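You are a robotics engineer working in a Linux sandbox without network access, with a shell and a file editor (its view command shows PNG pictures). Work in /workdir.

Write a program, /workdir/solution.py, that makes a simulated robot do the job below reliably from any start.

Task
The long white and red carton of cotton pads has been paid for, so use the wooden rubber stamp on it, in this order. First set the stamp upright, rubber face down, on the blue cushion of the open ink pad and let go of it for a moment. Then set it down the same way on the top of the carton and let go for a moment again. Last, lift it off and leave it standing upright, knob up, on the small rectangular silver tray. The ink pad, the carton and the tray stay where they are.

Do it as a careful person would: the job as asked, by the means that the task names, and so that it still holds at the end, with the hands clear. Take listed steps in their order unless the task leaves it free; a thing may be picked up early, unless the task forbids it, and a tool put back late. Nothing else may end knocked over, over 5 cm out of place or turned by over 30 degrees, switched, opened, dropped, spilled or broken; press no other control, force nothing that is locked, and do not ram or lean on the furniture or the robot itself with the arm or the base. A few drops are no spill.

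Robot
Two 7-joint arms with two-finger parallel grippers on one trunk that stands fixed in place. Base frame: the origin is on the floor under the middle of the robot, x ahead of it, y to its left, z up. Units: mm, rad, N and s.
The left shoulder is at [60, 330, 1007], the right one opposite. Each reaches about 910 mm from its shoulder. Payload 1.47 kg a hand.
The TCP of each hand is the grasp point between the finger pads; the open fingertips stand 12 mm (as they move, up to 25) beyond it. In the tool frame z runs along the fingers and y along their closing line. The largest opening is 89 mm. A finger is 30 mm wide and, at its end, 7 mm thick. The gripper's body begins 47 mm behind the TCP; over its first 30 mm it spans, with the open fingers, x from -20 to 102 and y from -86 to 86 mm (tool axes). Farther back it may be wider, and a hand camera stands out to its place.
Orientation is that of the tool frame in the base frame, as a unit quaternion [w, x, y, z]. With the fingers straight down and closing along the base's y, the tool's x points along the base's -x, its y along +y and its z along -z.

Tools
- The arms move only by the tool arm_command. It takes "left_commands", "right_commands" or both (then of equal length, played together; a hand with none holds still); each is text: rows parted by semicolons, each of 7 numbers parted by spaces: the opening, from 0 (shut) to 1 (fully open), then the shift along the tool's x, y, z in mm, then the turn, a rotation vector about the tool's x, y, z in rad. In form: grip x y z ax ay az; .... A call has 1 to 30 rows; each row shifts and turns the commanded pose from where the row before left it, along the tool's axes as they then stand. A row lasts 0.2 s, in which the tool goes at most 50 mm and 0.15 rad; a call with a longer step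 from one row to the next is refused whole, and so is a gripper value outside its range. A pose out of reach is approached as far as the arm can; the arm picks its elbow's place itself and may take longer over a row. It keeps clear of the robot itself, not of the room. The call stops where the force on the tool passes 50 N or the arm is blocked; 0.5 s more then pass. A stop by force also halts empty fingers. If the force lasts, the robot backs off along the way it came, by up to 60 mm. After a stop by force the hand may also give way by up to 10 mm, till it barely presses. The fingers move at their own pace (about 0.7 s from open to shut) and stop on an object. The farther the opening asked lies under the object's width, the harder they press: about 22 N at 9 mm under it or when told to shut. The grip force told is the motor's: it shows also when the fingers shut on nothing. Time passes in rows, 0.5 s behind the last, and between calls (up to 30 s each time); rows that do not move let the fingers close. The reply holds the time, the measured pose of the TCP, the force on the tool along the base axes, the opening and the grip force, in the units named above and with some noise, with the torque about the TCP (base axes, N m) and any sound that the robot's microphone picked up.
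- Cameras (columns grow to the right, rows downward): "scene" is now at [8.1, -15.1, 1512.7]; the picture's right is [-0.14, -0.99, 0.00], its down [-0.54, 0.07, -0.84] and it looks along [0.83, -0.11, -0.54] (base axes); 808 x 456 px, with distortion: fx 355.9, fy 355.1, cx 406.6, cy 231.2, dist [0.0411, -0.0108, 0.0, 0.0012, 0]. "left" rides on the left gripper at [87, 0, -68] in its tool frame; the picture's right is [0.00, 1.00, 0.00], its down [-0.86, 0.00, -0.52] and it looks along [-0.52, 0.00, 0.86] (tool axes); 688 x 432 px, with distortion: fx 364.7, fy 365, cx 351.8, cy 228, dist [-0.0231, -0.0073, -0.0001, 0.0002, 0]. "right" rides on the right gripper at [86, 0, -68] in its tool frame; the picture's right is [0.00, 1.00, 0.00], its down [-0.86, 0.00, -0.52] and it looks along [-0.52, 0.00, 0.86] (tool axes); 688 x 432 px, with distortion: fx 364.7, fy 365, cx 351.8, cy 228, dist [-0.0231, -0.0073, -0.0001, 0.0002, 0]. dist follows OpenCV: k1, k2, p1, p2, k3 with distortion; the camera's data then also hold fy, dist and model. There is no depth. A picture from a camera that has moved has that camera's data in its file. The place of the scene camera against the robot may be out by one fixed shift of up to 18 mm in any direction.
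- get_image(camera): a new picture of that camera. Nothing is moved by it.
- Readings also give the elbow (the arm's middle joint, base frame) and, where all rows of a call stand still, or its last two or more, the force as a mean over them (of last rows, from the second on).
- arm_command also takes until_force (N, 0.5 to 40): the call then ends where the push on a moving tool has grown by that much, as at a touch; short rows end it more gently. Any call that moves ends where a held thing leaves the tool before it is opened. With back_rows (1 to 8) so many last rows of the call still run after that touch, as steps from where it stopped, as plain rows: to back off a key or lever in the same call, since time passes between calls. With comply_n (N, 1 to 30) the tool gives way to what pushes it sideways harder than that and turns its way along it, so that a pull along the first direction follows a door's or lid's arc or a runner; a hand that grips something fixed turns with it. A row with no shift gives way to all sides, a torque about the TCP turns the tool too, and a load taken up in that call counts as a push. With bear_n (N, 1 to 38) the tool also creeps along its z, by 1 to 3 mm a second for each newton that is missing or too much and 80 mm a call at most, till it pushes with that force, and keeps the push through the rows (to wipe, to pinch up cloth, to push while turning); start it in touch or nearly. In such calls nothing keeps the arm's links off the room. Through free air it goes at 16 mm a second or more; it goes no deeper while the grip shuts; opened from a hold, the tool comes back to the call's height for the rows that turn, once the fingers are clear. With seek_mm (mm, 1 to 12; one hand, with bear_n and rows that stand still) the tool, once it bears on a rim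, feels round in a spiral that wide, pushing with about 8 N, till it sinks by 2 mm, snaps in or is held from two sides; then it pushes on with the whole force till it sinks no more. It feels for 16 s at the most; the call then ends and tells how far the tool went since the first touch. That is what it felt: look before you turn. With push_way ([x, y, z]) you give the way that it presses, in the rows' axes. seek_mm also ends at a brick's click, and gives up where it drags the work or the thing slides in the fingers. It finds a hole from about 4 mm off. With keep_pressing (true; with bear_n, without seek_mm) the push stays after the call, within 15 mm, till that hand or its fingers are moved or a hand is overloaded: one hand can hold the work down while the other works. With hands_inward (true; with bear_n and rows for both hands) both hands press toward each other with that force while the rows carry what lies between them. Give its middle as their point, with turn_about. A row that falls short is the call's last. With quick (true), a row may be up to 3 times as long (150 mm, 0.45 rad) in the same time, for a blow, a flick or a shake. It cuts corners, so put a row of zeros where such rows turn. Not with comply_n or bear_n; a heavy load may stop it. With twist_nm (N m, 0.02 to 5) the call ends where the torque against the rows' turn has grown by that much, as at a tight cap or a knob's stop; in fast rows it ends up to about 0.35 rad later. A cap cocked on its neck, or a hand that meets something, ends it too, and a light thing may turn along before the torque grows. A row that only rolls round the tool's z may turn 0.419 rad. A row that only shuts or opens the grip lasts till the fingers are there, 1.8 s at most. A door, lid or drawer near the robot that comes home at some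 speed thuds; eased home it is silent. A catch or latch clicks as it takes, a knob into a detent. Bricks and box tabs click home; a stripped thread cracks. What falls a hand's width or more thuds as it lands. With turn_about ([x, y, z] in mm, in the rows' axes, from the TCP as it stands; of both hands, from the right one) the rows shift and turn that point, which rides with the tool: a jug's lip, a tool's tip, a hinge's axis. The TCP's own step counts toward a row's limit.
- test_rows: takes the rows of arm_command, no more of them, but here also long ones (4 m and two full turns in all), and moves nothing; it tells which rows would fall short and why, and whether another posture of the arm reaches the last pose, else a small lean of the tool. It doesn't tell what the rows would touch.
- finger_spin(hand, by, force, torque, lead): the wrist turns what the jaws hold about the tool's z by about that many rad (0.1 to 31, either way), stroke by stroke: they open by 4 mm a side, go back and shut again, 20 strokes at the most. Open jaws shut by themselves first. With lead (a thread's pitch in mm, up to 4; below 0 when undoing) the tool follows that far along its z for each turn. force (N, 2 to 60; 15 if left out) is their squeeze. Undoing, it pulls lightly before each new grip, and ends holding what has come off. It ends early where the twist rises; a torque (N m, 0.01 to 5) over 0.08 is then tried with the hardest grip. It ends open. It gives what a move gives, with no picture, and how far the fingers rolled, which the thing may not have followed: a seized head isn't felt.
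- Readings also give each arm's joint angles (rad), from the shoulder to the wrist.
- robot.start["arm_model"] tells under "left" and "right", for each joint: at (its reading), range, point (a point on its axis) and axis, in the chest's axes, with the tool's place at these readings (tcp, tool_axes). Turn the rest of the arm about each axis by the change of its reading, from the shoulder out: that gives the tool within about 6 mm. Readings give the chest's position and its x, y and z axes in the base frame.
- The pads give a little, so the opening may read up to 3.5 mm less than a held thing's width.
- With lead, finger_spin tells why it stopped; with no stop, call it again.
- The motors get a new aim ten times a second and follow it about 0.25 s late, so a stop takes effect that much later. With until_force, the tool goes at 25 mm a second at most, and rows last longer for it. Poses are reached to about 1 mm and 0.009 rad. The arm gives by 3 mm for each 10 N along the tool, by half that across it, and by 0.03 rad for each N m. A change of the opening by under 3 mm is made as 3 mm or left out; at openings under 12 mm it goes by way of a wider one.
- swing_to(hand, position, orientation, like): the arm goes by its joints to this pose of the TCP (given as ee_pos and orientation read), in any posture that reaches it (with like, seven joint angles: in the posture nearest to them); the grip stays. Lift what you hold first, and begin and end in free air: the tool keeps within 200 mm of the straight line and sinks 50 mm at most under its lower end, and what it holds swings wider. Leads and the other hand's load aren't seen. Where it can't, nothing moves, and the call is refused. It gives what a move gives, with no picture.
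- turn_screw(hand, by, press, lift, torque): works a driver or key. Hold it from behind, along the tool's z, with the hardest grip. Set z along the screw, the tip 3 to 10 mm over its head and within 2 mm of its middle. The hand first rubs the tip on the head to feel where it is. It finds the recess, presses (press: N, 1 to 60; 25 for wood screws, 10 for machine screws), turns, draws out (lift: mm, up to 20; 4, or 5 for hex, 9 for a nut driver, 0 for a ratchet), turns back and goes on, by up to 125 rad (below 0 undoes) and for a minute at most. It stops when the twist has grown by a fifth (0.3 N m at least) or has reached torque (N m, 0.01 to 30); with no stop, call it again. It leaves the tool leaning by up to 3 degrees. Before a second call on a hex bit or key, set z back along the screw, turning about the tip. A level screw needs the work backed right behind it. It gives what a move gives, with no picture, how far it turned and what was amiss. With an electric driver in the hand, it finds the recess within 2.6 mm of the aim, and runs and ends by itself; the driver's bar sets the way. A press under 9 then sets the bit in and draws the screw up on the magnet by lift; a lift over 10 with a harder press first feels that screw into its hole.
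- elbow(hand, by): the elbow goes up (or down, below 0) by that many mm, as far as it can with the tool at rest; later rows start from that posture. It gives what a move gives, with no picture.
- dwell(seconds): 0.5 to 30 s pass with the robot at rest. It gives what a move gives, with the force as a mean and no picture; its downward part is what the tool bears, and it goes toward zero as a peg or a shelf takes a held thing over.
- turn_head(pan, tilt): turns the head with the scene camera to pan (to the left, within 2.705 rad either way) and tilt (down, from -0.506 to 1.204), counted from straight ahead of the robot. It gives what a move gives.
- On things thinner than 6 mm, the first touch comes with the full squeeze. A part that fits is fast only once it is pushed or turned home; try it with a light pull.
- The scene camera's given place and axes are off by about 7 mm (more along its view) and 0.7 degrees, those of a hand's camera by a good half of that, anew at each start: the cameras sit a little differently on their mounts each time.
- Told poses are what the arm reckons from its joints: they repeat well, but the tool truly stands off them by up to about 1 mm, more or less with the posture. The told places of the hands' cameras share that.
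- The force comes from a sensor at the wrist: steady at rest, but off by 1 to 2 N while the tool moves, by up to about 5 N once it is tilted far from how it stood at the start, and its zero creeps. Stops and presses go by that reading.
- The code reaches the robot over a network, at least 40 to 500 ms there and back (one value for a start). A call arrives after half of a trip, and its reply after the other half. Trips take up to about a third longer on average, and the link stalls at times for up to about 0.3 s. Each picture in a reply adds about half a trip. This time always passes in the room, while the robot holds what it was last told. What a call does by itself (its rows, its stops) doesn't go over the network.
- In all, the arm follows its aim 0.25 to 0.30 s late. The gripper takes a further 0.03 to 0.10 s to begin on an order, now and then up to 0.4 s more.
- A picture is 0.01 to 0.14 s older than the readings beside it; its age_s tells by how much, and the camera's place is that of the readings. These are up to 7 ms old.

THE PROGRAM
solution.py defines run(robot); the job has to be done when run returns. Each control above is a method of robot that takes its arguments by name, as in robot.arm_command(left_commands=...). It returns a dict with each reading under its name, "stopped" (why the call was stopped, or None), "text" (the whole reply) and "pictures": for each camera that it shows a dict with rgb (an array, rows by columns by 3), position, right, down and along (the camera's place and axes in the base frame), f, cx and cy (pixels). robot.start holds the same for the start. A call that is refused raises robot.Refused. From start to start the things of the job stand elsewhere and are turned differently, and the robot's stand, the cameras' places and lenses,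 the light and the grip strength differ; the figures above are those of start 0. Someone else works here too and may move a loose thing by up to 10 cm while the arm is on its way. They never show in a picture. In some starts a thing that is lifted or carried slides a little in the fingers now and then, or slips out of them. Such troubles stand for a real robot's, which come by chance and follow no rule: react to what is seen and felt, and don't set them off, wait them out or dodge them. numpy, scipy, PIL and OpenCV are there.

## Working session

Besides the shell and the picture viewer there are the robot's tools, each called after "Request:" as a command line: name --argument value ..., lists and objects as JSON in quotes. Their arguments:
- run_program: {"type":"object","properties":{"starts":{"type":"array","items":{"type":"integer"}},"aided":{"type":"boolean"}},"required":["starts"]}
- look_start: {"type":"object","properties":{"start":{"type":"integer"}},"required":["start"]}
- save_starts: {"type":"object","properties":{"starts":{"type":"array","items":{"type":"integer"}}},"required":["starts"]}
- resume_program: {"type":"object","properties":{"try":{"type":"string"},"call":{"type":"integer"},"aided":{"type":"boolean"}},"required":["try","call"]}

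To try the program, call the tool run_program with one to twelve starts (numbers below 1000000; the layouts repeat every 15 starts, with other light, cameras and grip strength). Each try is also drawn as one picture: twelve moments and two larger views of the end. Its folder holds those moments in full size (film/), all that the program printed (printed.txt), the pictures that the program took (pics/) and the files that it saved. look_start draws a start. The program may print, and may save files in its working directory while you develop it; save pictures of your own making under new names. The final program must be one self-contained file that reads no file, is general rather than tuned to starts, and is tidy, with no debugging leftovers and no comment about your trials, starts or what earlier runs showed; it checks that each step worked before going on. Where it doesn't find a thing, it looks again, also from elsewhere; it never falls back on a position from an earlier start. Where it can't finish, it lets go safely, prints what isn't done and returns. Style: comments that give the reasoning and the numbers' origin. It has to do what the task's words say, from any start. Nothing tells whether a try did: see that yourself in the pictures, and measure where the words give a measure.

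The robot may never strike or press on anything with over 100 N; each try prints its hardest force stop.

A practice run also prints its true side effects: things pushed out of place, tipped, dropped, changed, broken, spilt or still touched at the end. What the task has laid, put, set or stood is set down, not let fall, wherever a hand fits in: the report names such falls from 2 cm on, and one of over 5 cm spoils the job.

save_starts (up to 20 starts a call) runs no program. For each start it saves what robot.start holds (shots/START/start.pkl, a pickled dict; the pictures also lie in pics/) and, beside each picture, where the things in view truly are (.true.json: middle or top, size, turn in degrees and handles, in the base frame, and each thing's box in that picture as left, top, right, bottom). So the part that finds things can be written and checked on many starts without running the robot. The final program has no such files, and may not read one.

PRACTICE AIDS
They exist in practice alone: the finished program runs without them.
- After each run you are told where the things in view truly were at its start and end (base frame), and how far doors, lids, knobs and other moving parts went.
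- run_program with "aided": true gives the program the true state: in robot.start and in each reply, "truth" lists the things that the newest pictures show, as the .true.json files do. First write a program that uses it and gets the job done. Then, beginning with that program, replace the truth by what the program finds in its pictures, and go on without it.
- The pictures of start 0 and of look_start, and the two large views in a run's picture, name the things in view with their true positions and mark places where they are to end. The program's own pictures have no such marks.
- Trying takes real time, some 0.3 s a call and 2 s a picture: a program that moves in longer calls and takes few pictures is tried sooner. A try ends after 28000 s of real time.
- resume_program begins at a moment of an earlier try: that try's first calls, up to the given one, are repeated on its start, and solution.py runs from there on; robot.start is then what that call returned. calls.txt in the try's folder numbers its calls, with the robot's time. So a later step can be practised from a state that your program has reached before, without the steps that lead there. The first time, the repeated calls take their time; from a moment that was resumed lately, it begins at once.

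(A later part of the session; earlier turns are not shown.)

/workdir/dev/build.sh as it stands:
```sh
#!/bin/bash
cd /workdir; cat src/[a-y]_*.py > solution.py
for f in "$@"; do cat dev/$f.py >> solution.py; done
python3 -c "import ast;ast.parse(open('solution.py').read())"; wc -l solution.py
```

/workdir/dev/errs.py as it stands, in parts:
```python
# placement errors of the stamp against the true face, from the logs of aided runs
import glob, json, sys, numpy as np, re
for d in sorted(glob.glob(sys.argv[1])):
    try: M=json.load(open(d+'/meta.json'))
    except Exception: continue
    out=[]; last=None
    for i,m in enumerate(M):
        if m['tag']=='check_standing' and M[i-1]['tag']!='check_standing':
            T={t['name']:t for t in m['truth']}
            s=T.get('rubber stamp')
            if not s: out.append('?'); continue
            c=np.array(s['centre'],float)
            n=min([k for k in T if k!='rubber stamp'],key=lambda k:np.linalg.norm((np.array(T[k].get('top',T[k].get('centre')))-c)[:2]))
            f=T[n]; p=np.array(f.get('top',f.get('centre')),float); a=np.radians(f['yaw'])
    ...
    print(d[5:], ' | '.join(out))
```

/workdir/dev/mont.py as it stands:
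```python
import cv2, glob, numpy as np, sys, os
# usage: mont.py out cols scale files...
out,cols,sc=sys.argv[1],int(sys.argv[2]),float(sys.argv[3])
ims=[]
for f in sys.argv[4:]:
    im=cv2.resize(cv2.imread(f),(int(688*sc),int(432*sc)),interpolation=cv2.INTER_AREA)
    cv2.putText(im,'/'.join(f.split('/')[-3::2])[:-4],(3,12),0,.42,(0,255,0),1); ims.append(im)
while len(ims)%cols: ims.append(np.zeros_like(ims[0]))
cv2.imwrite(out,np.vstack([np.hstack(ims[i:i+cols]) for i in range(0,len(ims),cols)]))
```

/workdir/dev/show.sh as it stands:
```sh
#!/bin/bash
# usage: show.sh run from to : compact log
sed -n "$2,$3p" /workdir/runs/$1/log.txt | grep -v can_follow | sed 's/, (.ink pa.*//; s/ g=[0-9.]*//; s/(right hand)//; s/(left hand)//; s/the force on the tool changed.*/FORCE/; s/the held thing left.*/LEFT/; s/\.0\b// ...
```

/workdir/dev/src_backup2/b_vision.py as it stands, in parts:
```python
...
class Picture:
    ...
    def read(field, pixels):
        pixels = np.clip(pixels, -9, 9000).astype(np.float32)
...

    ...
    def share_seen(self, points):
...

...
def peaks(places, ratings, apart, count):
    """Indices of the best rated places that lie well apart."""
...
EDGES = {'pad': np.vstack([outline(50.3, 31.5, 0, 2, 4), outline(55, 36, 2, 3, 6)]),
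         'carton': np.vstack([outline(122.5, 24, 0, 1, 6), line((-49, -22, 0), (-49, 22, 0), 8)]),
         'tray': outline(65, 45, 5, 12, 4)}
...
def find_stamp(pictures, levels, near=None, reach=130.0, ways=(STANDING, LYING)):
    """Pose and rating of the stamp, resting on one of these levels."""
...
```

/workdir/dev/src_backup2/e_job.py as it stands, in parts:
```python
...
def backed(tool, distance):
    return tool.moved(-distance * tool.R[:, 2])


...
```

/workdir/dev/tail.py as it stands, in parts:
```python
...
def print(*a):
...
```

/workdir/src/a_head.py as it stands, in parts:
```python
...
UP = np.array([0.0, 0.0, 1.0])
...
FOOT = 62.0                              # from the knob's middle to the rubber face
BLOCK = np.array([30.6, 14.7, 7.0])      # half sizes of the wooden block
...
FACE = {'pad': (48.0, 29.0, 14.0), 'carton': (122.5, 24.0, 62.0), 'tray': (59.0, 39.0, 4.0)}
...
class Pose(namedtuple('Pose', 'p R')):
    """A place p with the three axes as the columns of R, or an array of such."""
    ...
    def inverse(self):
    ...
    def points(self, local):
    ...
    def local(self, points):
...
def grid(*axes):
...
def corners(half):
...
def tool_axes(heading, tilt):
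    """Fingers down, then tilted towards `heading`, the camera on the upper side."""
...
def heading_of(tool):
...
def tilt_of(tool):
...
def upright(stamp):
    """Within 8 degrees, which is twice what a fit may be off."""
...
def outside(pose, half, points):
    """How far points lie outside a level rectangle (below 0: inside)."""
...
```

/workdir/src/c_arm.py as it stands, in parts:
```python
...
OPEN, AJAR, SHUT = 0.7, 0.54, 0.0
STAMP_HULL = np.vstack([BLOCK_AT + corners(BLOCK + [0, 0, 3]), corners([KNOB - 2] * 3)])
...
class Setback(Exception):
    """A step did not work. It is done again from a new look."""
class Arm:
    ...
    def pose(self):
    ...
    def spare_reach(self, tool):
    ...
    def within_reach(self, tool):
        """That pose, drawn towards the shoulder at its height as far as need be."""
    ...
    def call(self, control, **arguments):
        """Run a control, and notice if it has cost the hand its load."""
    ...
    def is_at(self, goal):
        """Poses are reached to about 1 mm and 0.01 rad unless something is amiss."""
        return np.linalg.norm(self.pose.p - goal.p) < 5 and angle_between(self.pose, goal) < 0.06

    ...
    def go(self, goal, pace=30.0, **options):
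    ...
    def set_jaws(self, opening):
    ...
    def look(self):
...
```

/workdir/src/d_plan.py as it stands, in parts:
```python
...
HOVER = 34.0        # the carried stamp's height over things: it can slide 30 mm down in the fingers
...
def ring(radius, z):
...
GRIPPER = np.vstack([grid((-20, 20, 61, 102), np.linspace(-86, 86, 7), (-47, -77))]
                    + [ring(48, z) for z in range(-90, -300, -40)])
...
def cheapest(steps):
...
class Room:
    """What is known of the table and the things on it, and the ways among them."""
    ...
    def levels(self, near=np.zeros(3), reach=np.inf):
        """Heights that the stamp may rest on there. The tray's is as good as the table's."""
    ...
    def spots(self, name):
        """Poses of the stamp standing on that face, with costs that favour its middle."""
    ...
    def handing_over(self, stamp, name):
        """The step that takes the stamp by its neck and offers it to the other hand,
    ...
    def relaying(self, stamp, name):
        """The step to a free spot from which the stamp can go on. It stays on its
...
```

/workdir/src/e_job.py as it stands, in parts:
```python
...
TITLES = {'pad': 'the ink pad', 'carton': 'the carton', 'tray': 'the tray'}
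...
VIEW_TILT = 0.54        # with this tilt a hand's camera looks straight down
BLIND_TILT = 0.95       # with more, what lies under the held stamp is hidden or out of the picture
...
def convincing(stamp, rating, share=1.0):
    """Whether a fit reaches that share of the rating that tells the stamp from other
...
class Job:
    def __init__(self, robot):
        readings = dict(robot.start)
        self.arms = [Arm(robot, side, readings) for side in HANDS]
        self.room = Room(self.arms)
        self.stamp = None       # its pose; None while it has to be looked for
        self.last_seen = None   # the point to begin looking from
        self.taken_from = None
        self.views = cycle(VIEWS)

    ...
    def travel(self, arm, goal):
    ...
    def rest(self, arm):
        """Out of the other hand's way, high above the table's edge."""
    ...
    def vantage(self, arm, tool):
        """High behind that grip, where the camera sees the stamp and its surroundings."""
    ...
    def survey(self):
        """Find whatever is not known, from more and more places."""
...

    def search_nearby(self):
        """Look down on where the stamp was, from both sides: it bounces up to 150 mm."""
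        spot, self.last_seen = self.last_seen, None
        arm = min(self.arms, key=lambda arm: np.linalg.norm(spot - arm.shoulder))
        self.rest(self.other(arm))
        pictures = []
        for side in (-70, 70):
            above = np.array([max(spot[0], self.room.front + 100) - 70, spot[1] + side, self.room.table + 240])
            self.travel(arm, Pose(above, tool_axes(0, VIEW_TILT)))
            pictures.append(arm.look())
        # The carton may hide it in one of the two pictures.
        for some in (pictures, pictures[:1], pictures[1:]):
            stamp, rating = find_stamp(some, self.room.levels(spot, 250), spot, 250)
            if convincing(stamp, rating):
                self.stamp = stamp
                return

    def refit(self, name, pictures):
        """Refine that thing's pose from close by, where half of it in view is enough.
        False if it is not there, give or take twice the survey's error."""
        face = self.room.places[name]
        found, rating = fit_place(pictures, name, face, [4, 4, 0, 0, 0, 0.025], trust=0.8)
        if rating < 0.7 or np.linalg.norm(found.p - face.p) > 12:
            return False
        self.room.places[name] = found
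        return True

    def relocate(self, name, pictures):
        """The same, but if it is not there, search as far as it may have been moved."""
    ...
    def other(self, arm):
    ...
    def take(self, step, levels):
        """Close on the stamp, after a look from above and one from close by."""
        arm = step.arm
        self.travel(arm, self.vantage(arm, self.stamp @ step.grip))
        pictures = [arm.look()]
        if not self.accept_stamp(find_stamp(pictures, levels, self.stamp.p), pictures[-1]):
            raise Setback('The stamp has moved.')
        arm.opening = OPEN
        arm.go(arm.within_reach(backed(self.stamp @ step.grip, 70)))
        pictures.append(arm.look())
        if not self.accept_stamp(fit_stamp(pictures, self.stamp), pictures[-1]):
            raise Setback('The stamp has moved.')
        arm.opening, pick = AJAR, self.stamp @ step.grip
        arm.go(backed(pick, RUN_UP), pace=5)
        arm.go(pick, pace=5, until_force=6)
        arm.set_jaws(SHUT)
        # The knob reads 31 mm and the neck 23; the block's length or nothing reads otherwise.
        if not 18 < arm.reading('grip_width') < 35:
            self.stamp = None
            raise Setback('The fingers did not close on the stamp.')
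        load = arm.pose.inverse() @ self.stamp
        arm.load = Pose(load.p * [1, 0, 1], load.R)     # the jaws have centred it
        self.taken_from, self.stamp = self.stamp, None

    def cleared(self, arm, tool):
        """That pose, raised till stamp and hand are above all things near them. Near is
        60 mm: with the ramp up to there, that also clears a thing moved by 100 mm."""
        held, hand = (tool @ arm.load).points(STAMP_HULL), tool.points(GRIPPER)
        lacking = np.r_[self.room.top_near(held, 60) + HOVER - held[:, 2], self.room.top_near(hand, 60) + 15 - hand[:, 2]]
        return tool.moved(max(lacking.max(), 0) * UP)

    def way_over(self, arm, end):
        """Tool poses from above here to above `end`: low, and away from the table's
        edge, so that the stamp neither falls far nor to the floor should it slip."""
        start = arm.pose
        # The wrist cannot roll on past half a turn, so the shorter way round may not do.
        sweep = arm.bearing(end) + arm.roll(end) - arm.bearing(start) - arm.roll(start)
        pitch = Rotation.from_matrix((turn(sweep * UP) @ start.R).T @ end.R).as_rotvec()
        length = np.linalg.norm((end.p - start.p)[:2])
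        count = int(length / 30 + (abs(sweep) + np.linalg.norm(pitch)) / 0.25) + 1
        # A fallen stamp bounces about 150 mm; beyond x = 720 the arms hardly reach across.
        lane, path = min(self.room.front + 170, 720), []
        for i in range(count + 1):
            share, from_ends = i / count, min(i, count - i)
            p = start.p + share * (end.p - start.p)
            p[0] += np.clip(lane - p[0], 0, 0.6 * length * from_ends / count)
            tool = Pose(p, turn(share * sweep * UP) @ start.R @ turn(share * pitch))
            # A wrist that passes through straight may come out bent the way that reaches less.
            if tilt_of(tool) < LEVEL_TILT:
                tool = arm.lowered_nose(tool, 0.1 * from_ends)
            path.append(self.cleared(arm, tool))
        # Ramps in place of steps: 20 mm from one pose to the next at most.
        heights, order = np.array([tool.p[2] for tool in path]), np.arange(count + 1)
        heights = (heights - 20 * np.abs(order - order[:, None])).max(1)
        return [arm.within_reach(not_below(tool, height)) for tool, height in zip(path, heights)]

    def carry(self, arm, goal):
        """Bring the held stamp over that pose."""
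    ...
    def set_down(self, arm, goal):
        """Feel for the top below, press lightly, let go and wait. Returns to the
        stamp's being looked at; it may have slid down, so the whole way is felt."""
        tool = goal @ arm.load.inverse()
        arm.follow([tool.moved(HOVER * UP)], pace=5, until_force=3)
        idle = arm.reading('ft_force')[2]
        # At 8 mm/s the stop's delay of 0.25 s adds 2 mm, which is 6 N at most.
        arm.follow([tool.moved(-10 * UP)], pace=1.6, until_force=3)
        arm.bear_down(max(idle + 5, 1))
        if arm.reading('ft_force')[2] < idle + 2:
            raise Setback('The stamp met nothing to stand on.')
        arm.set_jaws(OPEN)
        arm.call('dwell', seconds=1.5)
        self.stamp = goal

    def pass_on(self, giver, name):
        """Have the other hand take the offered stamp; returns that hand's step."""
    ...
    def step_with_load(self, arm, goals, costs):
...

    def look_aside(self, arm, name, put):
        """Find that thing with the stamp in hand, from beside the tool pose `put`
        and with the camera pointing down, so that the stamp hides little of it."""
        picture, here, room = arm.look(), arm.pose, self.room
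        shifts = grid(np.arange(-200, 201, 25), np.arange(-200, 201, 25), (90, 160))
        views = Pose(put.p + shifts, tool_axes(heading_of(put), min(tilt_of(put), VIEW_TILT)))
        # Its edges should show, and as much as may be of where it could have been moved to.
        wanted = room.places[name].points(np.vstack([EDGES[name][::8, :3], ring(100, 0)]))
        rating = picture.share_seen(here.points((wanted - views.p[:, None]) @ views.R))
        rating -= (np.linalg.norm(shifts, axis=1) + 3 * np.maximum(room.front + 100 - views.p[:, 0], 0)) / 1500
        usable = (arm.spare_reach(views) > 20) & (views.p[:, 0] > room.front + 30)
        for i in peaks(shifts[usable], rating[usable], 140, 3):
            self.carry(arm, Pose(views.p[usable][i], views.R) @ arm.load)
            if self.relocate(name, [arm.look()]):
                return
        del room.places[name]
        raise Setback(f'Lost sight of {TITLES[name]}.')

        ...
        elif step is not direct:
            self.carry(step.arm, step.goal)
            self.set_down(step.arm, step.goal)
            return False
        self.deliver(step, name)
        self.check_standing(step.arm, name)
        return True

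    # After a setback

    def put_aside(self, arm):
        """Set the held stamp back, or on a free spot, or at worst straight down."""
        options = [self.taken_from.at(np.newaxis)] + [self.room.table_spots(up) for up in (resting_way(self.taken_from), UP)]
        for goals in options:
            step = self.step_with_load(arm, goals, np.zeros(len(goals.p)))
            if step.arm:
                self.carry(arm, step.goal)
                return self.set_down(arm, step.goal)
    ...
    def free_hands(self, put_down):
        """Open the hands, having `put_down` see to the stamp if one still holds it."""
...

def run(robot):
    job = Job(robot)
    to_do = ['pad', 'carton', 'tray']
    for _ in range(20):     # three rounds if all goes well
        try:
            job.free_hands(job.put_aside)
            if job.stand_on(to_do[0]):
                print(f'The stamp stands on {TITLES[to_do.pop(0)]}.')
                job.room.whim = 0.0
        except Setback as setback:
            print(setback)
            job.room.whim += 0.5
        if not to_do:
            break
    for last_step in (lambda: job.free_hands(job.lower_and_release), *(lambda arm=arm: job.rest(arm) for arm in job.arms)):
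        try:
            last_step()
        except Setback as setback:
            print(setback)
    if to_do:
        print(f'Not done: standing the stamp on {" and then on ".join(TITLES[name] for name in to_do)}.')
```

View /workdir/pics/m.png

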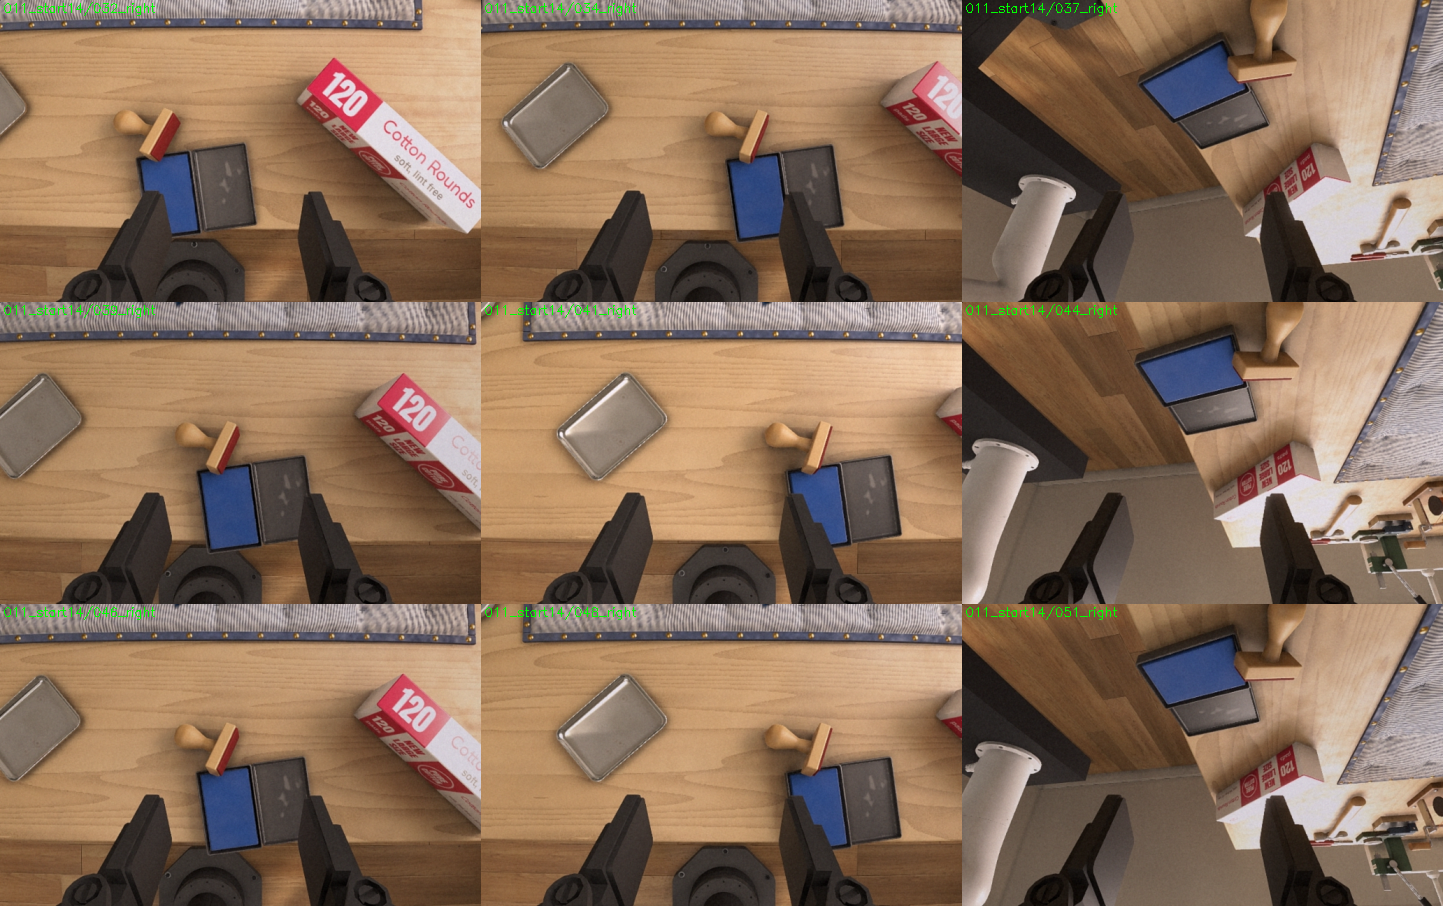

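```bash
cd /workdir; ls runs/012_start25/pics/*_right.png | tail -9 | tr '\n' ' '; ls runs/012_start24/pics/*_right.png | head -14 | tr '\n' ' '; python3 dev/mont.py pics/m.png 2 1 $(ls runs/012_start25/pics/*_right.png | awk -F/ '{n=substr($4,1,3)+0; if(n>=95&&n<=104)print}') $(ls runs/012_start24/pics/*_right.png | sed -n '7p;10p')
```

```text
runs/012_start25/pics/094_right.png runs/012_start25/pics/110_right.png runs/012_start25/pics/112_right.png runs/012_start25/pics/114_right.png runs/012_start25/pics/117_right.png runs/012_start25/pics/121_right.png runs/012_start25/pics/126_right.png runs/012_start25/pics/141_right.png runs/012_start25/pics/143_right.png runs/012_start24/pics/000_right.png runs/012_start24/pics/005_right.png runs/012_start24/pics/009_right.png runs/012_start24/pics/014_right.png runs/012_start24/pics/018_right.png runs/012_start24/pics/020_right.png runs/012_start24/pics/037_right.png runs/012_start24/pics/039_right.png runs/012_start24/pics/042_right.png runs/012_start24/pics/044_right.png runs/012_start24/pics/052_right.png runs/012_start24/pics/055_right.png runs/012_start24/pics/063_right.png runs/012_start24/pics/065_right.png 
```

View /workdir/pics/m.png

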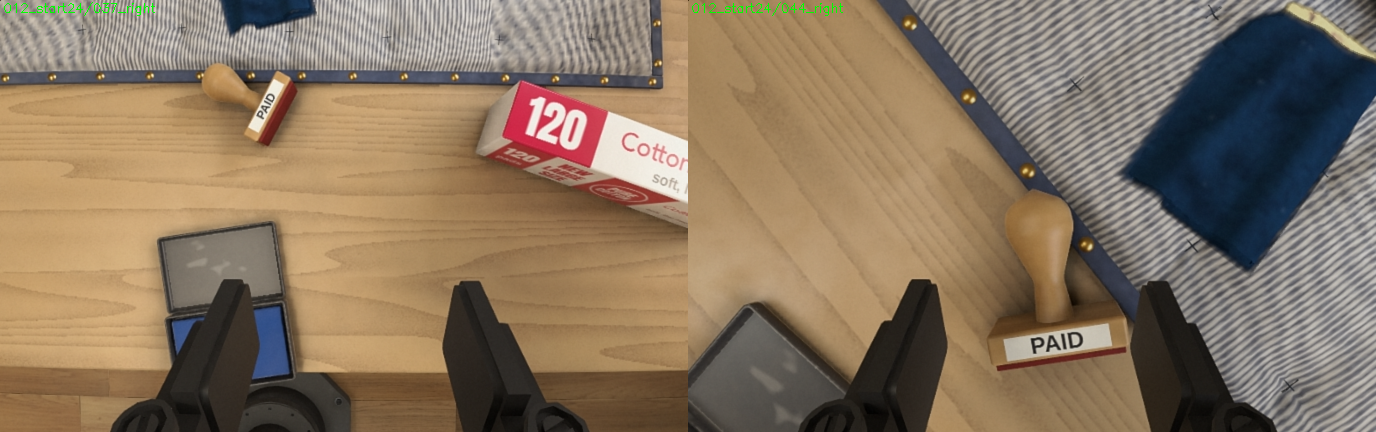

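```bash
cd /workdir; ls runs/012_start25/pics/*_right.png | tail -13 | tr '\n' ' '; python3 dev/mont.py pics/m.png 3 0.8 $(ls runs/012_start25/pics/*_right.png | tail -11 | head -3)
```

```text
runs/012_start25/pics/078_right.png runs/012_start25/pics/087_right.png runs/012_start25/pics/089_right.png runs/012_start25/pics/092_right.png runs/012_start25/pics/094_right.png runs/012_start25/pics/110_right.png runs/012_start25/pics/112_right.png runs/012_start25/pics/114_right.png runs/012_start25/pics/117_right.png runs/012_start25/pics/121_right.png runs/012_start25/pics/126_right.png runs/012_start25/pics/141_right.png runs/012_start25/pics/143_right.png 
```

View /workdir/pics/m.png

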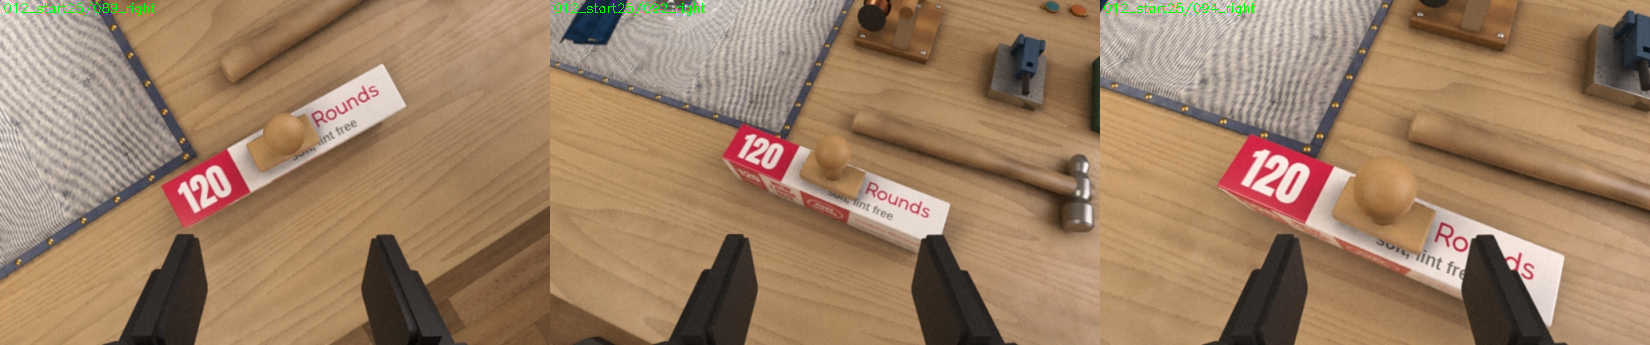

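```bash
cd /workdir; python3 dev/mont.py pics/m.png 3 0.8 runs/012_start25/pics/1{17,21,26}_right.png
```

```text
(no output)
```

View /workdir/pics/m.png

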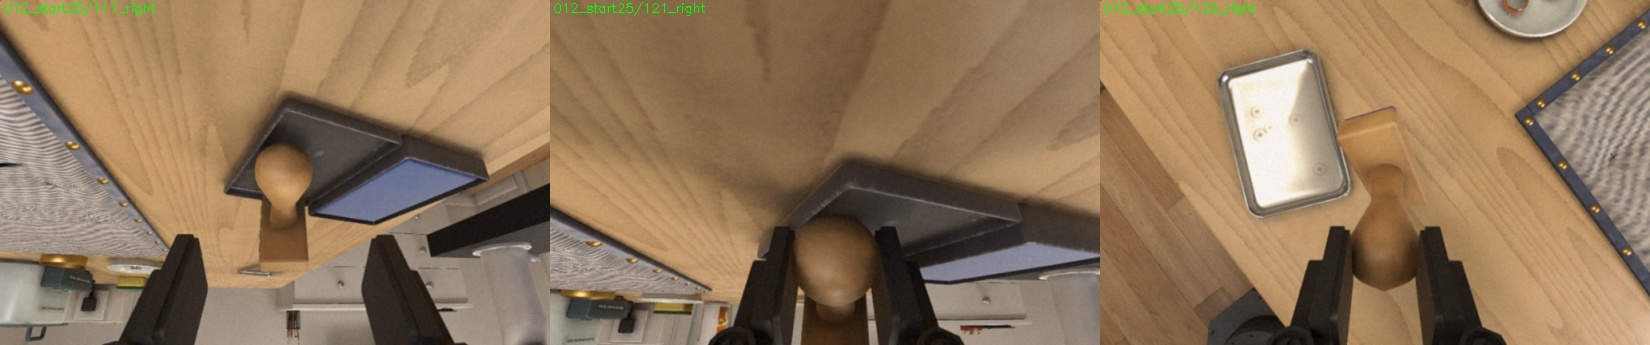

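```bash
cd /workdir; n=$(grep -n "out of reach\.$" runs/012_start24/log.txt | head -1 | cut -d: -f1); dev/show.sh 012_start24 $((n-14)) 600 | grep -v "dwell\|find_stamp\|accept\|arm_c1 \[\|refit\|w=48\|w=62" | cut -c1-140
```

```text
   176.8 r arm_c1  p=[753.9,-104.8,834] h60 t18 F=[-0.2,-0.1,0.1] w=61.4 
   178.9 r arm_c7  p=[740.3,-130.2,1018.2] h60 t18 F=[-0.2,0,-0.3] w=61.4 
  TAKE right cost 18.1 tilt 42/42 roll 42/-51 goal ([603.6,140,815],'yaw',80,'lean',90)
   182.1 r swing1  p=[702.1,-196.3,1019.5] h60 t42 F=[-0.3,-0.1,0.2] w=61.4 
   pic 27 take [('rubber',[745,-123,818],-29,89)
   185.5 r arm_c5  p=[728.8,-148.7,883.2] h61 t41 F=[-0.5,-0.1,0] w=61.4 
   pic 28 take [('rubber',[745,-123,818],-29,89)
   187.6 r arm_c3  p=[734.2,-140.1,873.1] h60 t42 F=[-0.5,0,0.2] w=47.7 
   192.1 r arm_c1  p=[755.3,-110.2,836.7] h60 t42 F=[0.7,-2.2,5] w=30.7 
   193.4 r arm_c3  p=[753.1,-109,862.2] h60 t42 F=[-0.3,-0.1,-0.8] w=30.7 
The right hand did not arrive: out of reach.
   194.4 r arm_c1  p=[753.1,-108.9,867.8] h60 t42 F=[-0.1,-0.1,-0.3] w=30.7 
   195.5 r arm_c1  p=[752.6,-108,866.6] h59 t42 F=[-0.3,-0.2,-0.2] w=30.7 
   202 r arm_c28 ['until_force'] p=[751.9,-109.2,835.8] h60 t42 F=[-0.5,-0.2,0.4] w=30.7 ["stopped in row 24 : FORCE
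   204.3 r arm_c8 ['bear_n'] p=[751.9,-109.1,835.7] h59 t42 F=[-2.4,-0.6,4.2] w=30.7 
  TAKE right cost 16.8 tilt 18/18 roll 32/-6 goal ([588.6,220,815],'yaw',140,'lean',90)
   pic 29 take [('rubber',[743,-123,816],-32,88)
   pic 30 take [('rubber',[743,-123,816],-32,88)
   223.2 r arm_c1  p=[752.4,-106.1,832.9] h47 t18 F=[-0.4,-0.5,0.5] w=30.7 
   224.5 r arm_c3  p=[752.6,-106.6,865.3] h47 t18 F=[-0.4,0,-0.5] w=30.7 
   228.3 r arm_c17  p=[640.4,172.1,867.3] h41 t18 F=[-0.4,-0.1,0.4] w=0 ['stopped in row 14 : LEFT
The stamp has slipped out of the right hand.
   236.3 l swing1  p=[570.6,101.1,1038.6] h0 t31 F=[-0.2,-0.1,-0.2] w=88.8 
   pic 31 search_nearby [('rubber',[651,92,816],-26,89)
   238.1 l swing1  p=[570.6,241.4,1039] h-0 t31 F=[0.2,0.4,-0.3] w=88.8 
   pic 32 search_nearby [('rubber',[651,92,816],-26,89)
  TAKE left cost 11.4 tilt 28/62 roll 84/54 goal ([517.6,-111.7,875.1],'yaw',99.1,'lean',0)
   244.3 l swing1  p=[674.7,180.9,1019.4] h65 t25 F=[0.1,0.2,-0.4] w=88.8 
   pic 33 take [('rubber',[651,92,816],-26,89)
   pic 34 take [('rubber',[687,130,816],-25,89)
The stamp is not where it was expected.
   pic 35 search_nearby [('rubber',[706,149,816],-24,89)
   pic 36 search_nearby [('rubber',[706,149,816],-24,89)
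  TAKE left cost 12.1 tilt 16/74 roll 90/42 goal ([517.6,-111.7,875.1],'yaw',87.6,'lean',0)
   pic 37 take [('rubber',[706,149,816],-24,89)
   pic 38 take [('rubber',[706,149,816],-24,89)
   270.5 l arm_c1  p=[714.7,166.8,829.7] h75 t16 F=[0.2,0.1,-0.2] w=30.7 
   pic 39 look_aside [('rubber',[706,149,816],-25,89)
   272.2 l arm_c3  p=[714.2,167,862] h75 t16 F=[0.3,0,-1.1] w=30.7 
   276.1 l arm_c15  p=[552.2,87.5,1034] h-2 t31 F=[0.3,0.1,-0.9] w=30.7 
   pic 40 look_aside [('rubber',[550,91,1011],-99,43)
   277.4 l arm_c1  p=[552.7,87.6,1035.7] h-3 t31 F=[0.3,0.1,-0.5] w=30.7 
   282.2 l arm_c15  p=[502.8,-116.4,910.6] h9 t74 F=[0.3,0,-0.8] w=30.7 
   289.7 l arm_c28 ['until_force'] p=[500.5,-115.3,874] h9 t74 F=[0.7,0.4,0.6] w=30.7 ["stopped in row 26 : FORCE
   292 l arm_c8 ['bear_n'] p=[500.4,-115.3,873.8] h9 t74 F=[-0.4,1,3.7] w=30.7 
   pic 41 check_standing [('rubber',[513,-113,853],-81,0)
   pic 42 check_standing [('rubber',[513,-113,853],-81,0)
     find_place ('pad',2,([518.1,-111.6,815.4],'yaw',98,'lean',0),0.68) 0.4s
The stamp stands on the ink pad.
  TAKE right cost 0.5 tilt 15/15 roll -6/5 goal ([681.2,-458.6,923.1],'yaw',71.4,'lean',0)
   pic 43 take [('rubber',[513,-113,853],-81,0)
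   pic 44 take [('rubber',[513,-113,853],-81,0)
   320.4 r arm_c1  p=[511.7,-113.8,870] h21 t15 F=[-0.3,-0.1,0.1] w=30.7 
   321.7 r arm_c3  p=[511.3,-112.9,905.5] h21 t15 F=[0.1,0,-0.6] w=30.7 
   326.8 r arm_c21  p=[678.5,-459.3,954.1] h-7 t15 F=[-0.1,0.1,-0.3] w=30.3 
   pic 45 deliver [('rubber',[679,-460,937],-109,0)
   333.8 r arm_c28 ['until_force'] p=[680.2,-458.2,918.3] h-7 t15 F=[0,0,0.6] w=30.3 ["stopped in row 25 : FORCE
   336.2 r arm_c8 ['bear_n'] p=[680.5,-458.4,918] h-7 t15 F=[-1,0.2,3.8] w=30.3 
   pic 46 check_standing [('rubber',[682,-459,901],-109,0)
   pic 47 check_standing [('rubber',[682,-459,901],-109,0)
The stamp stands on the carton.
  TAKE right cost 9.4 tilt 88/88 roll 12/36 goal ([624.1,61.3,956.6],'yaw',140.4,'lean',0)
   pic 48 take [('rubber',[682,-459,901],-109,0)
   pic 49 take [('rubber',[682,-459,901],-109,0)
   360.4 r arm_c1  p=[670,-459.4,895.4] h0 t88 F=[0.1,-0.1,-0.3] w=22.6 
   361.8 r arm_c3  p=[669.8,-459.3,929.8] h0 t88 F=[0.1,0.1,-0.9] w=22.6 
   367.3 r arm_c23  p=[619.6,50,930.3] h70 t88 F=[-0.1,-0.3,-0.6] w=21.8 
  TAKE left cost 2.2 tilt 38/38 roll -35/36 goal ([624.4,391.6,865.1],'yaw',-118,'lean',0)
   pic 50 take [('rubber',[624,62,938],-40,2)
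   pic 51 take [('rubber',[624,62,938],-40,2)
   378.9 l arm_c1  p=[620.8,67,975] h-59 t38 F=[0.8,0.7,1.6] w=30.7 
   380 r arm_c1  p=[619.4,50.1,930.8] h70 t88 F=[-0.1,-0.3,0.2] w=47.7 
   381.4 r arm_c3  p=[606.2,12.5,931.1] h70 t88 F=[-0.4,0.2,-0.3] w=47.7 
   383.3 r arm_c6  p=[574.6,-72.4,1019] h70 t88 F=[0,-0.1,0.1] w=47.7 
   386.8 r swing1  p=[450.4,-419.9,1150.5] h-0 t15 F=[-0.4,0,0.1] w=47.7 
   387.8 l arm_c1  p=[620.1,66.6,974.7] h-59 t38 F=[0.4,-0.1,-0.5] w=30.7 
   390 l arm_c20  p=[659.2,178.5,942.8] h-24 t30 F=[0.6,0.1,-0.2] w=0 ['stopped in row 8 : LEFT
The stamp has slipped out of the left hand.
   pic 52 search_nearby [('rubber',[743,114,825],160,104)
   pic 53 search_nearby [('rubber',[743,114,825],160,104)
  TAKE left cost 15.6 tilt 18/18 roll -4/12 goal ([588.6,220,815],'yaw',180,'lean',107.8)
   pic 54 take [('rubber',[743,114,825],160,104)
   pic 55 take [('rubber',[743,114,825],160,104)
   414 l arm_c1  p=[759.6,106.8,834.1] h-22 t18 F=[-0.4,1.6,2.1] w=31.1 
   415.3 l arm_c3  p=[760,106.9,866.1] h-22 t18 F=[0.4,-0.1,0] w=31.1 
   418.5 l arm_c11  p=[586.4,219.3,865.4] h-0 t18 F=[0.4,0,-0.8] w=31.1 
   424.8 l arm_c28 ['until_force'] p=[588.6,219.8,831.2] h-0 t18 F=[0.6,0.2,0.8] w=30.7 ["stopped in row 24 : FORCE
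   427.1 l arm_c8 ['bear_n'] p=[589,219.6,831.1] h-0 t18 F=[-0.8,0.6,5] w=30.7 
  TAKE left cost 9 tilt 28/80 roll 2/28 goal ([624.4,391.6,865.1],'yaw',30.5,'lean',0)
   pic 56 take [('rubber',[570,219,822],-178,109)
   pic 57 take [('rubber',[570,219,822],-178,109)
   444.9 l arm_c1  p=[591,218.5,831] h-9 t28 F=[0.5,0,-0.4] w=30.7 
   pic 58 look_aside [('rubber',[570,219,823],-177,109)
   446.6 l arm_c3  p=[590.9,218.7,866.1] h-9 t28 F=[0,0.1,-0.8] w=30.3 
   450.4 l arm_c16  p=[611.1,233.6,943] h30 t27 F=[-0.1,0.2,-0.2] w=0 ['stopped in row 15 : LEFT
The stamp has slipped out of the left hand.
   pic 59 search_nearby [('rubber',[745,280,822],-159,108)
   pic 60 search_nearby [('rubber',[745,280,822],-159,108)
  TAKE left cost 16.6 tilt 18/18 roll 24/12 goal ([588.6,220,815],'yaw',180,'lean',107.8)
   pic 61 take [('rubber',[745,280,822],-159,108)
   pic 62 take [('rubber',[745,280,822],-159,108)
   473 l arm_c1  p=[761.8,286.2,829] h20 t18 F=[-0.1,1.2,2.2] w=30.3 
   474.5 l arm_c4  p=[761.3,285.8,866.3] h20 t18 F=[0.1,0.3,-0.7] w=30.3 
   477.4 l arm_c10  p=[588.1,219.8,865.7] h0 t18 F=[-0.1,0.2,-1] w=30.3 
   484.2 l arm_c28 ['until_force'] p=[588.5,220,828.8] h-0 t18 F=[0.2,0,0.4] w=30.3 ["stopped in row 26 : FORCE
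   486.6 l arm_c8 ['bear_n'] p=[588.8,219.9,828.7] h-0 t18 F=[0.6,0.6,3.1] w=30.3 
  TAKE left cost 9.1 tilt 28/80 roll 12/25 goal ([624.4,391.6,865.1],'yaw',30.5,'lean',0)
   pic 63 take [('rubber',[571,220,822],-180,109)
   pic 64 take [('rubber',[571,220,822],-180,109)
   506 l arm_c1  p=[591.4,217.9,830.9] h-0 t28 F=[0.1,0.1,0] w=31.1 
   pic 65 look_aside [('rubber',[570,218,822],179,109)
   507.7 l arm_c3  p=[591.2,218,864.7] h-0 t28 F=[-0.1,0.2,-0.9] w=30.3 
   508.5 l arm_c16  p=[591.7,218.7,866.7] h-0 t27 F=[0.1,0.3,-0.5] w=0 ['stopped in row 1 : LEFT
The stamp has slipped out of the left hand.
   pic 66 search_nearby [('rubber',[580,225,822],-177,109)
   pic 67 search_nearby [('rubber',[580,225,822],-177,109)
  TAKE left cost 9 tilt 28/80 roll 24/39 goal ([624.4,391.6,865.1],'yaw',47.7,'lean',0)
   pic 68 take [('rubber',[580,225,822],-177,109)
   pic 69 take [('rubber',[580,225,822],-177,109)
   532.3 l arm_c1  p=[601.3,226,831.5] h13 t28 F=[-0.7,0.7,2.1] w=30.7 
   pic 70 look_aside [('rubber',[580,224,822],-177,109)
   534 l arm_c3  p=[601.4,226,864.8] h13 t28 F=[0.2,0.4,-1] w=30.7 
   538.1 l arm_c16  p=[615.2,256.3,952.9] h44 t31 F=[0.1,0.4,-0.6] w=30.7 
   pic 71 look_aside [('rubber',[610,256,930],50,50)
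   539.4 l arm_c1  p=[615.2,256,952.5] h44 t31 F=[-0.1,0.3,-0.7] w=30.7 
   543.1 l arm_c13  p=[614.2,385.4,902.8] h28 t80 F=[0.4,0.5,-0.8] w=30.7 
   544.2 l arm_c2 ['until_force'] p=[614.5,385,896.7] h27 t80 F=[0.1,0.4,-0.5] w=30.7 
   550 l arm_c28 ['until_force'] p=[614.5,386.7,862.2] h27 t81 F=[0.3,0.3,0] w=30.7 ["stopped in row 25 : FORCE
   552.3 l arm_c8 ['bear_n'] p=[615,386.8,861.9] h27 t80 F=[-0.8,0.5,3.2] w=30.7 
   pic 72 check_standing [('rubber',[628,394,843],31,0)
   pic 73 check_standing [('rubber',[628,394,843],31,0)
The stamp stands on the tray.
```

```bash
cd /workdir; n=$(grep -n "DROP" runs/012_start2/log.txt | head -1 | cut -d: -f1); dev/show.sh 012_start2 $n $((n+45)) | grep -v "dwell\|arm_c" | cut -c1-140
```

```text
  PRACTICE DROP at [699,272,912]
The stamp has slipped out of the left hand.
   151.5 l swing1  p=[629.1,203.3,1042.1] h0 t31 F=[0.4,0.4,0.5] w=61.9 
   pic 21 search_nearby [('rubber',[785,286,823],70,82)
   153.4 l swing1  p=[628.4,343.5,1041.9] h-0 t31 F=[0.3,0.2,0.2] w=61.9 
   pic 22 search_nearby [('rubber',[785,286,823],70,82)
     find_stamp (2,([804.8,276.6,825.7],'yaw',69.5,'lean',90),0.74) 3.1s
  TAKE left cost 15.8 tilt 42/42 roll -6/-49 goal ([593.8,0,818.1],'yaw',0,'lean',90)
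   159.9 l swing1  p=[700.4,296.7,1022] h-10 t42 F=[0.8,0.9,0.9] w=61.9 
   pic 23 take [('rubber',[785,286,823],70,82)
     find_stamp (1,([808.3,276.5,820.2],'yaw',69.3,'lean',81.5),0.74) 0.7s
     accept ([808.3,276.5,820.2],'yaw',69.3,'lean',81.5) 0.74 0.74
   pic 24 take [('rubber',[785,286,823],70,82)
     accept ([805.5,277.9,826.9],'yaw',69.2,'lean',90) 0.71 0.64
  TAKE left cost 8.2 tilt 16/74 roll -68/-9 goal ([682.3,521,868.2],'yaw',97.9,'lean',0)
   192.5 l swing1  p=[572.2,-30.7,1021.7] h-100 t16 F=[-0.5,0.1,0.2] w=62.4 
   pic 25 take [('rubber',[587,-23,816],-26,89)
     find_stamp (1,([578.4,-40.1,809.4],'yaw',-25.6,'lean',90),0.71) 1.0s
     accept ([578.4,-40.1,809.4],'yaw',-25.6,'lean',90) 0.71 0.71
The stamp has moved.
  TAKE left cost 11.3 tilt 16/74 roll -80/5 goal ([682.3,521,868.2],'yaw',112.3,'lean',0)
   194.9 l swing1  p=[556.1,-74.1,1021.6] h-116 t16 F=[-0.3,-0.4,0] w=62.4 
   pic 26 take [('rubber',[587,-23,816],-26,89)
     find_stamp (1,([579.8,-39.6,810.1],'yaw',-26.5,'lean',90),0.66) 1.0s
     accept ([579.8,-39.6,810.1],'yaw',-26.5,'lean',90) 0.66 0.66
   pic 27 take [('rubber',[577,-74,816],-26,89)
     accept ([577.7,-39.6,811.3],'yaw',-27.4,'lean',90) 0.39 0.12
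The stamp is not where it was expected.
```

```bash
cd /workdir; cat > dev/sub.py <<'E'
def sub(p, pairs):
    s=open(p).read()
    for a,b in pairs:
        assert s.count(a)==1,(p,a,s.count(a))
        s=s.replace(a,b)
    open(p,'w').write(s)
def between(p,a,b,new):
    s=open(p).read(); i=s.index(a); j=s.index(b,i) if b else len(s)
    open(p,'w').write(s[:i]+new+s[j:])
E
python3 - <<'E'
exec(open('dev/sub.py').read())
sub('src/c_arm.py',[('''        """Poses are reached to about 1 mm and 0.01 rad unless something is amiss."""
        return np.linalg.norm(self.pose.p - goal.p) < 5 and''','''        """Near enough: the arm gives by 3 mm for 10 N, and a grip that a low edge
        stops 8 mm short still has the knob's middle between the fingers."""
        return np.linalg.norm(self.pose.p - goal.p) < 8 and''')])
p='src/e_job.py'
sub(p,[("        self.taken_from = None\n","        self.taken_from = None  # where it rested before it was picked up\n        self.let_go_on = None   # the place that it was set on, till it is picked up again\n"),
("self.taken_from, self.stamp = self.stamp, None\n","self.stamp = self.let_go_on = None\n"),
('''        held, hand = (tool @ arm.load).points(STAMP_HULL), tool.points(GRIPPER)
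''','''        stamp, hand = tool @ arm.load, tool.points(GRIPPER)
        # A lying stamp may swing down about its knob; the block's corners are 69 mm from that.
        held = np.vstack([stamp.points(STAMP_HULL), stamp.p + (HOVER - 78) * UP])
'''),
("""        length = np.linalg.norm((end.p - start.p)[:2])
        count = int(length / 30 +""","""        count = int(np.linalg.norm((end.p - start.p)[:2]) / 30 +"""),
("0, 0.6 * length * from_ends / count)","0, 20 * from_ends)"),
('''        """Feel for the top below, press lightly, let go and wait. Returns to the
        stamp's being looked at; it may have slid down, so the whole way is felt."""''',
'''        """Feel for the top below, press lightly, let go and wait. The stamp may
        have slid down in the fingers, so the whole way down is felt."""'''),
("""        arm.set_jaws(OPEN)
        arm.call('dwell', seconds=1.5)
        self.stamp = goal
""","""        self.last_seen = goal.p
        arm.set_jaws(OPEN)
        arm.call('dwell', seconds=1.5)
"""),
])
between(p,'    def search_nearby','    def refit','''    def look_down_on(self, spot):
        """Two pictures from above that point and to either side, by the nearer hand."""
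        arm = min(self.arms, key=lambda arm: np.linalg.norm(spot - arm.shoulder))
        self.rest(self.other(arm))
        pictures = []
        for side in (-70, 70):
            above = np.array([max(spot[0], self.room.front + 100) - 70, spot[1] + side, self.room.table + 240])
            self.travel(arm, Pose(above, tool_axes(0, VIEW_TILT)))
            pictures.append(arm.look())
        return pictures

    def search_nearby(self):
        """Look for the stamp around where it was: it bounces up to 150 mm."""
        spot, self.last_seen = self.last_seen, None
        pictures = self.look_down_on(spot)
        # The carton may hide it in one of the two pictures.
        for some in (pictures, pictures[:1], pictures[1:]):
            stamp, rating = find_stamp(some, self.room.levels(spot, 250), spot, 250)
            if convincing(stamp, rating):
                self.stamp = stamp
                return

    def lose(self, name):
        del self.room.places[name]
        raise Setback(f'Lost sight of {TITLES[name]}.')

''')
between(p,'    def look_aside','    # After a setback','''    def look_aside(self, arm, name, picture):
        """Find that thing with the stamp in hand: step aside and point the camera
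        down, so that the stamp hides little of it."""
        here, room = arm.pose, self.room
        shifts = grid(np.arange(-200, 201, 25), np.arange(-200, 201, 25), (60, 130))
        views = Pose(here.p + shifts, tool_axes(heading_of(here), min(tilt_of(here), VIEW_TILT)))
        # Its edges should show, and as much as may be of where it could have been moved to.
        wanted = room.places[name].points(np.vstack([EDGES[name][::8, :3], ring(100, 0)]))
        rating = picture.share_seen(here.points((wanted - views.p[:, None]) @ views.R))
        rating -= (np.linalg.norm(shifts, axis=1) + 3 * np.maximum(room.front + 100 - views.p[:, 0], 0)) / 1500
        usable = (arm.spare_reach(views) > 20) & (views.p[:, 0] > room.front + 30)
        for i in peaks(shifts[usable], rating[usable], 140, 3):
            self.carry(arm, Pose(views.p[usable][i], views.R) @ arm.load)
            if self.relocate(name, [arm.look()]):
                return
        self.lose(name)

    def deliver(self, step, name):
        """Set the held stamp on that place, making sure first where exactly it is."""
        arm, spot = step.arm, self.room.places[name].inverse() @ step.goal
        self.carry(arm, step.goal)
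        if tilt_of(arm.pose) < BLIND_TILT:
            picture = arm.look()
            if not self.refit(name, [picture]):
                self.look_aside(arm, name, picture)
                step = self.step_with_load(arm, *self.room.spots(name))
                if not step.arm:
                    raise Setback(f'This grip no longer reaches {TITLES[name]}.')
                spot = self.room.places[name].inverse() @ step.goal
                self.carry(arm, step.goal)
        self.set_down(arm, self.room.places[name] @ spot)
        self.let_go_on = name

    def look_back(self, arm, name):
        """Back off, and see from two places how the stamp was left on that thing."""
        tool, pictures = arm.pose, []
        for view in (arm.within_reach(backed(tool, 70)), self.vantage(arm, tool)):
            arm.go(view, pace=20)
            pictures.append(arm.look())
        self.relocate(name, pictures)
        stamp, rating = find_stamp(pictures, self.room.levels(self.last_seen, 130), self.last_seen)
        if convincing(stamp, rating):
            self.stamp = stamp

    def bring_to(self, name):
        """Set the stamp on that place, or else on a spot from where it can go on."""
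        room = self.room
        # Standing it up takes a hand too level to see the place, so that is checked beforehand.
        if not upright(self.stamp) and not self.relocate(name, self.look_down_on(room.places[name].p)):
            self.lose(name)
        direct, offer = room.direct(self.stamp, *room.spots(name)), room.handing_over(self.stamp, name)
        step = cheapest([direct, offer])
        if not step.arm:
            step = room.relaying(self.stamp, name)
        if not step.arm:
            self.stamp, self.last_seen = None, self.stamp.p
            raise Setback(f'No grip gets the stamp to {TITLES[name]}.')
        self.rest(self.other(step.arm))
        self.take(step, room.levels(self.stamp.p, 130))
        self.taken_from = step.arm.pose @ step.arm.load
        if step is offer:
            self.carry(step.arm, step.goal)
            step = self.pass_on(step.arm, name)
        elif step is not direct:
            self.carry(step.arm, step.goal)
            return self.set_down(step.arm, step.goal)
        self.deliver(step, name)
        self.look_back(step.arm, name)

    def stands_on(self, name):
        """Whether the stamp was set on that place and is seen to stand upright,
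        all of it on the face. Looks for whatever is not known."""
        if self.stamp is None and self.last_seen is not None:
            self.search_nearby()
        if self.stamp is None or len(self.room.places) < len(FACE):
            self.survey()
        face, rubber = self.room.places[name], self.stamp.points(corners(BLOCK * [1, 1, 0]) - FOOT * UP)
        # Fits are good to about 3 mm across and 6 mm in height.
        on_face = outside(face, FACE[name], rubber).max() < 3 and abs(face.local(rubber)[:, 2].mean()) < 10
        return self.let_go_on == name and upright(self.stamp) and on_face

''')
between(p,'def run(robot)',None,'''def attempt(action, *arguments):
    """Do that, and tell whether it went without a setback."""
    try:
        action(*arguments)
    except Setback as setback:
        print(setback)
        return False
    return True


def run(robot):
    job = Job(robot)
    for _ in range(25):     # four rounds if all goes well; the rest is for setbacks
        if job.to_do and not attempt(job.advance):
            job.room.whim += 0.5
    attempt(job.free_hands, job.lower_and_release)
    for arm in job.arms:
        attempt(job.rest, arm)
    if job.to_do:
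        print(f'Not done: standing the stamp on {" and then on ".join(TITLES[name] for name in job.to_do)}.')
''')
sub(p,[("    # After a setback\n",'''    def advance(self):
        """Tick off the next place if the stamp stands there, and take it on."""
        self.free_hands(self.put_aside)
        name = self.to_do[0]
        if self.stands_on(name):
            print(f'The stamp stands on {TITLES[self.to_do.pop(0)]}.')
            self.room.whim = 0.0
        elif self.let_go_on == name:
            self.let_go_on = None
            raise Setback(f'The stamp does not stand well on {TITLES[name]}.')
        if self.to_do:
            self.bring_to(self.to_do[0])

    # After a setback
'''),
("        self.room = Room(self.arms)\n","        self.room = Room(self.arms)\n        self.to_do = ['pad', 'carton', 'tray']\n")])
sub('dev/errs.py',[("m['tag']=='check_standing' and M[i-1]['tag']!='check_standing'","m['tag'] in('check_standing','look_back') and M[i-1]['tag']!=m['tag']")])
E
dev/build.sh tail tail_drop
```

```text
1429 solution.py
```

```bash
cd /workdir; python3 - <<'E'
exec(open('dev/sub.py').read())
sub('src/e_job.py',[("        self.last_seen = goal.p\n","        self.stamp, self.last_seen = None, goal.p\n")])
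E
dev/build.sh tail tail_drop
```

```text
1429 solution.py
```

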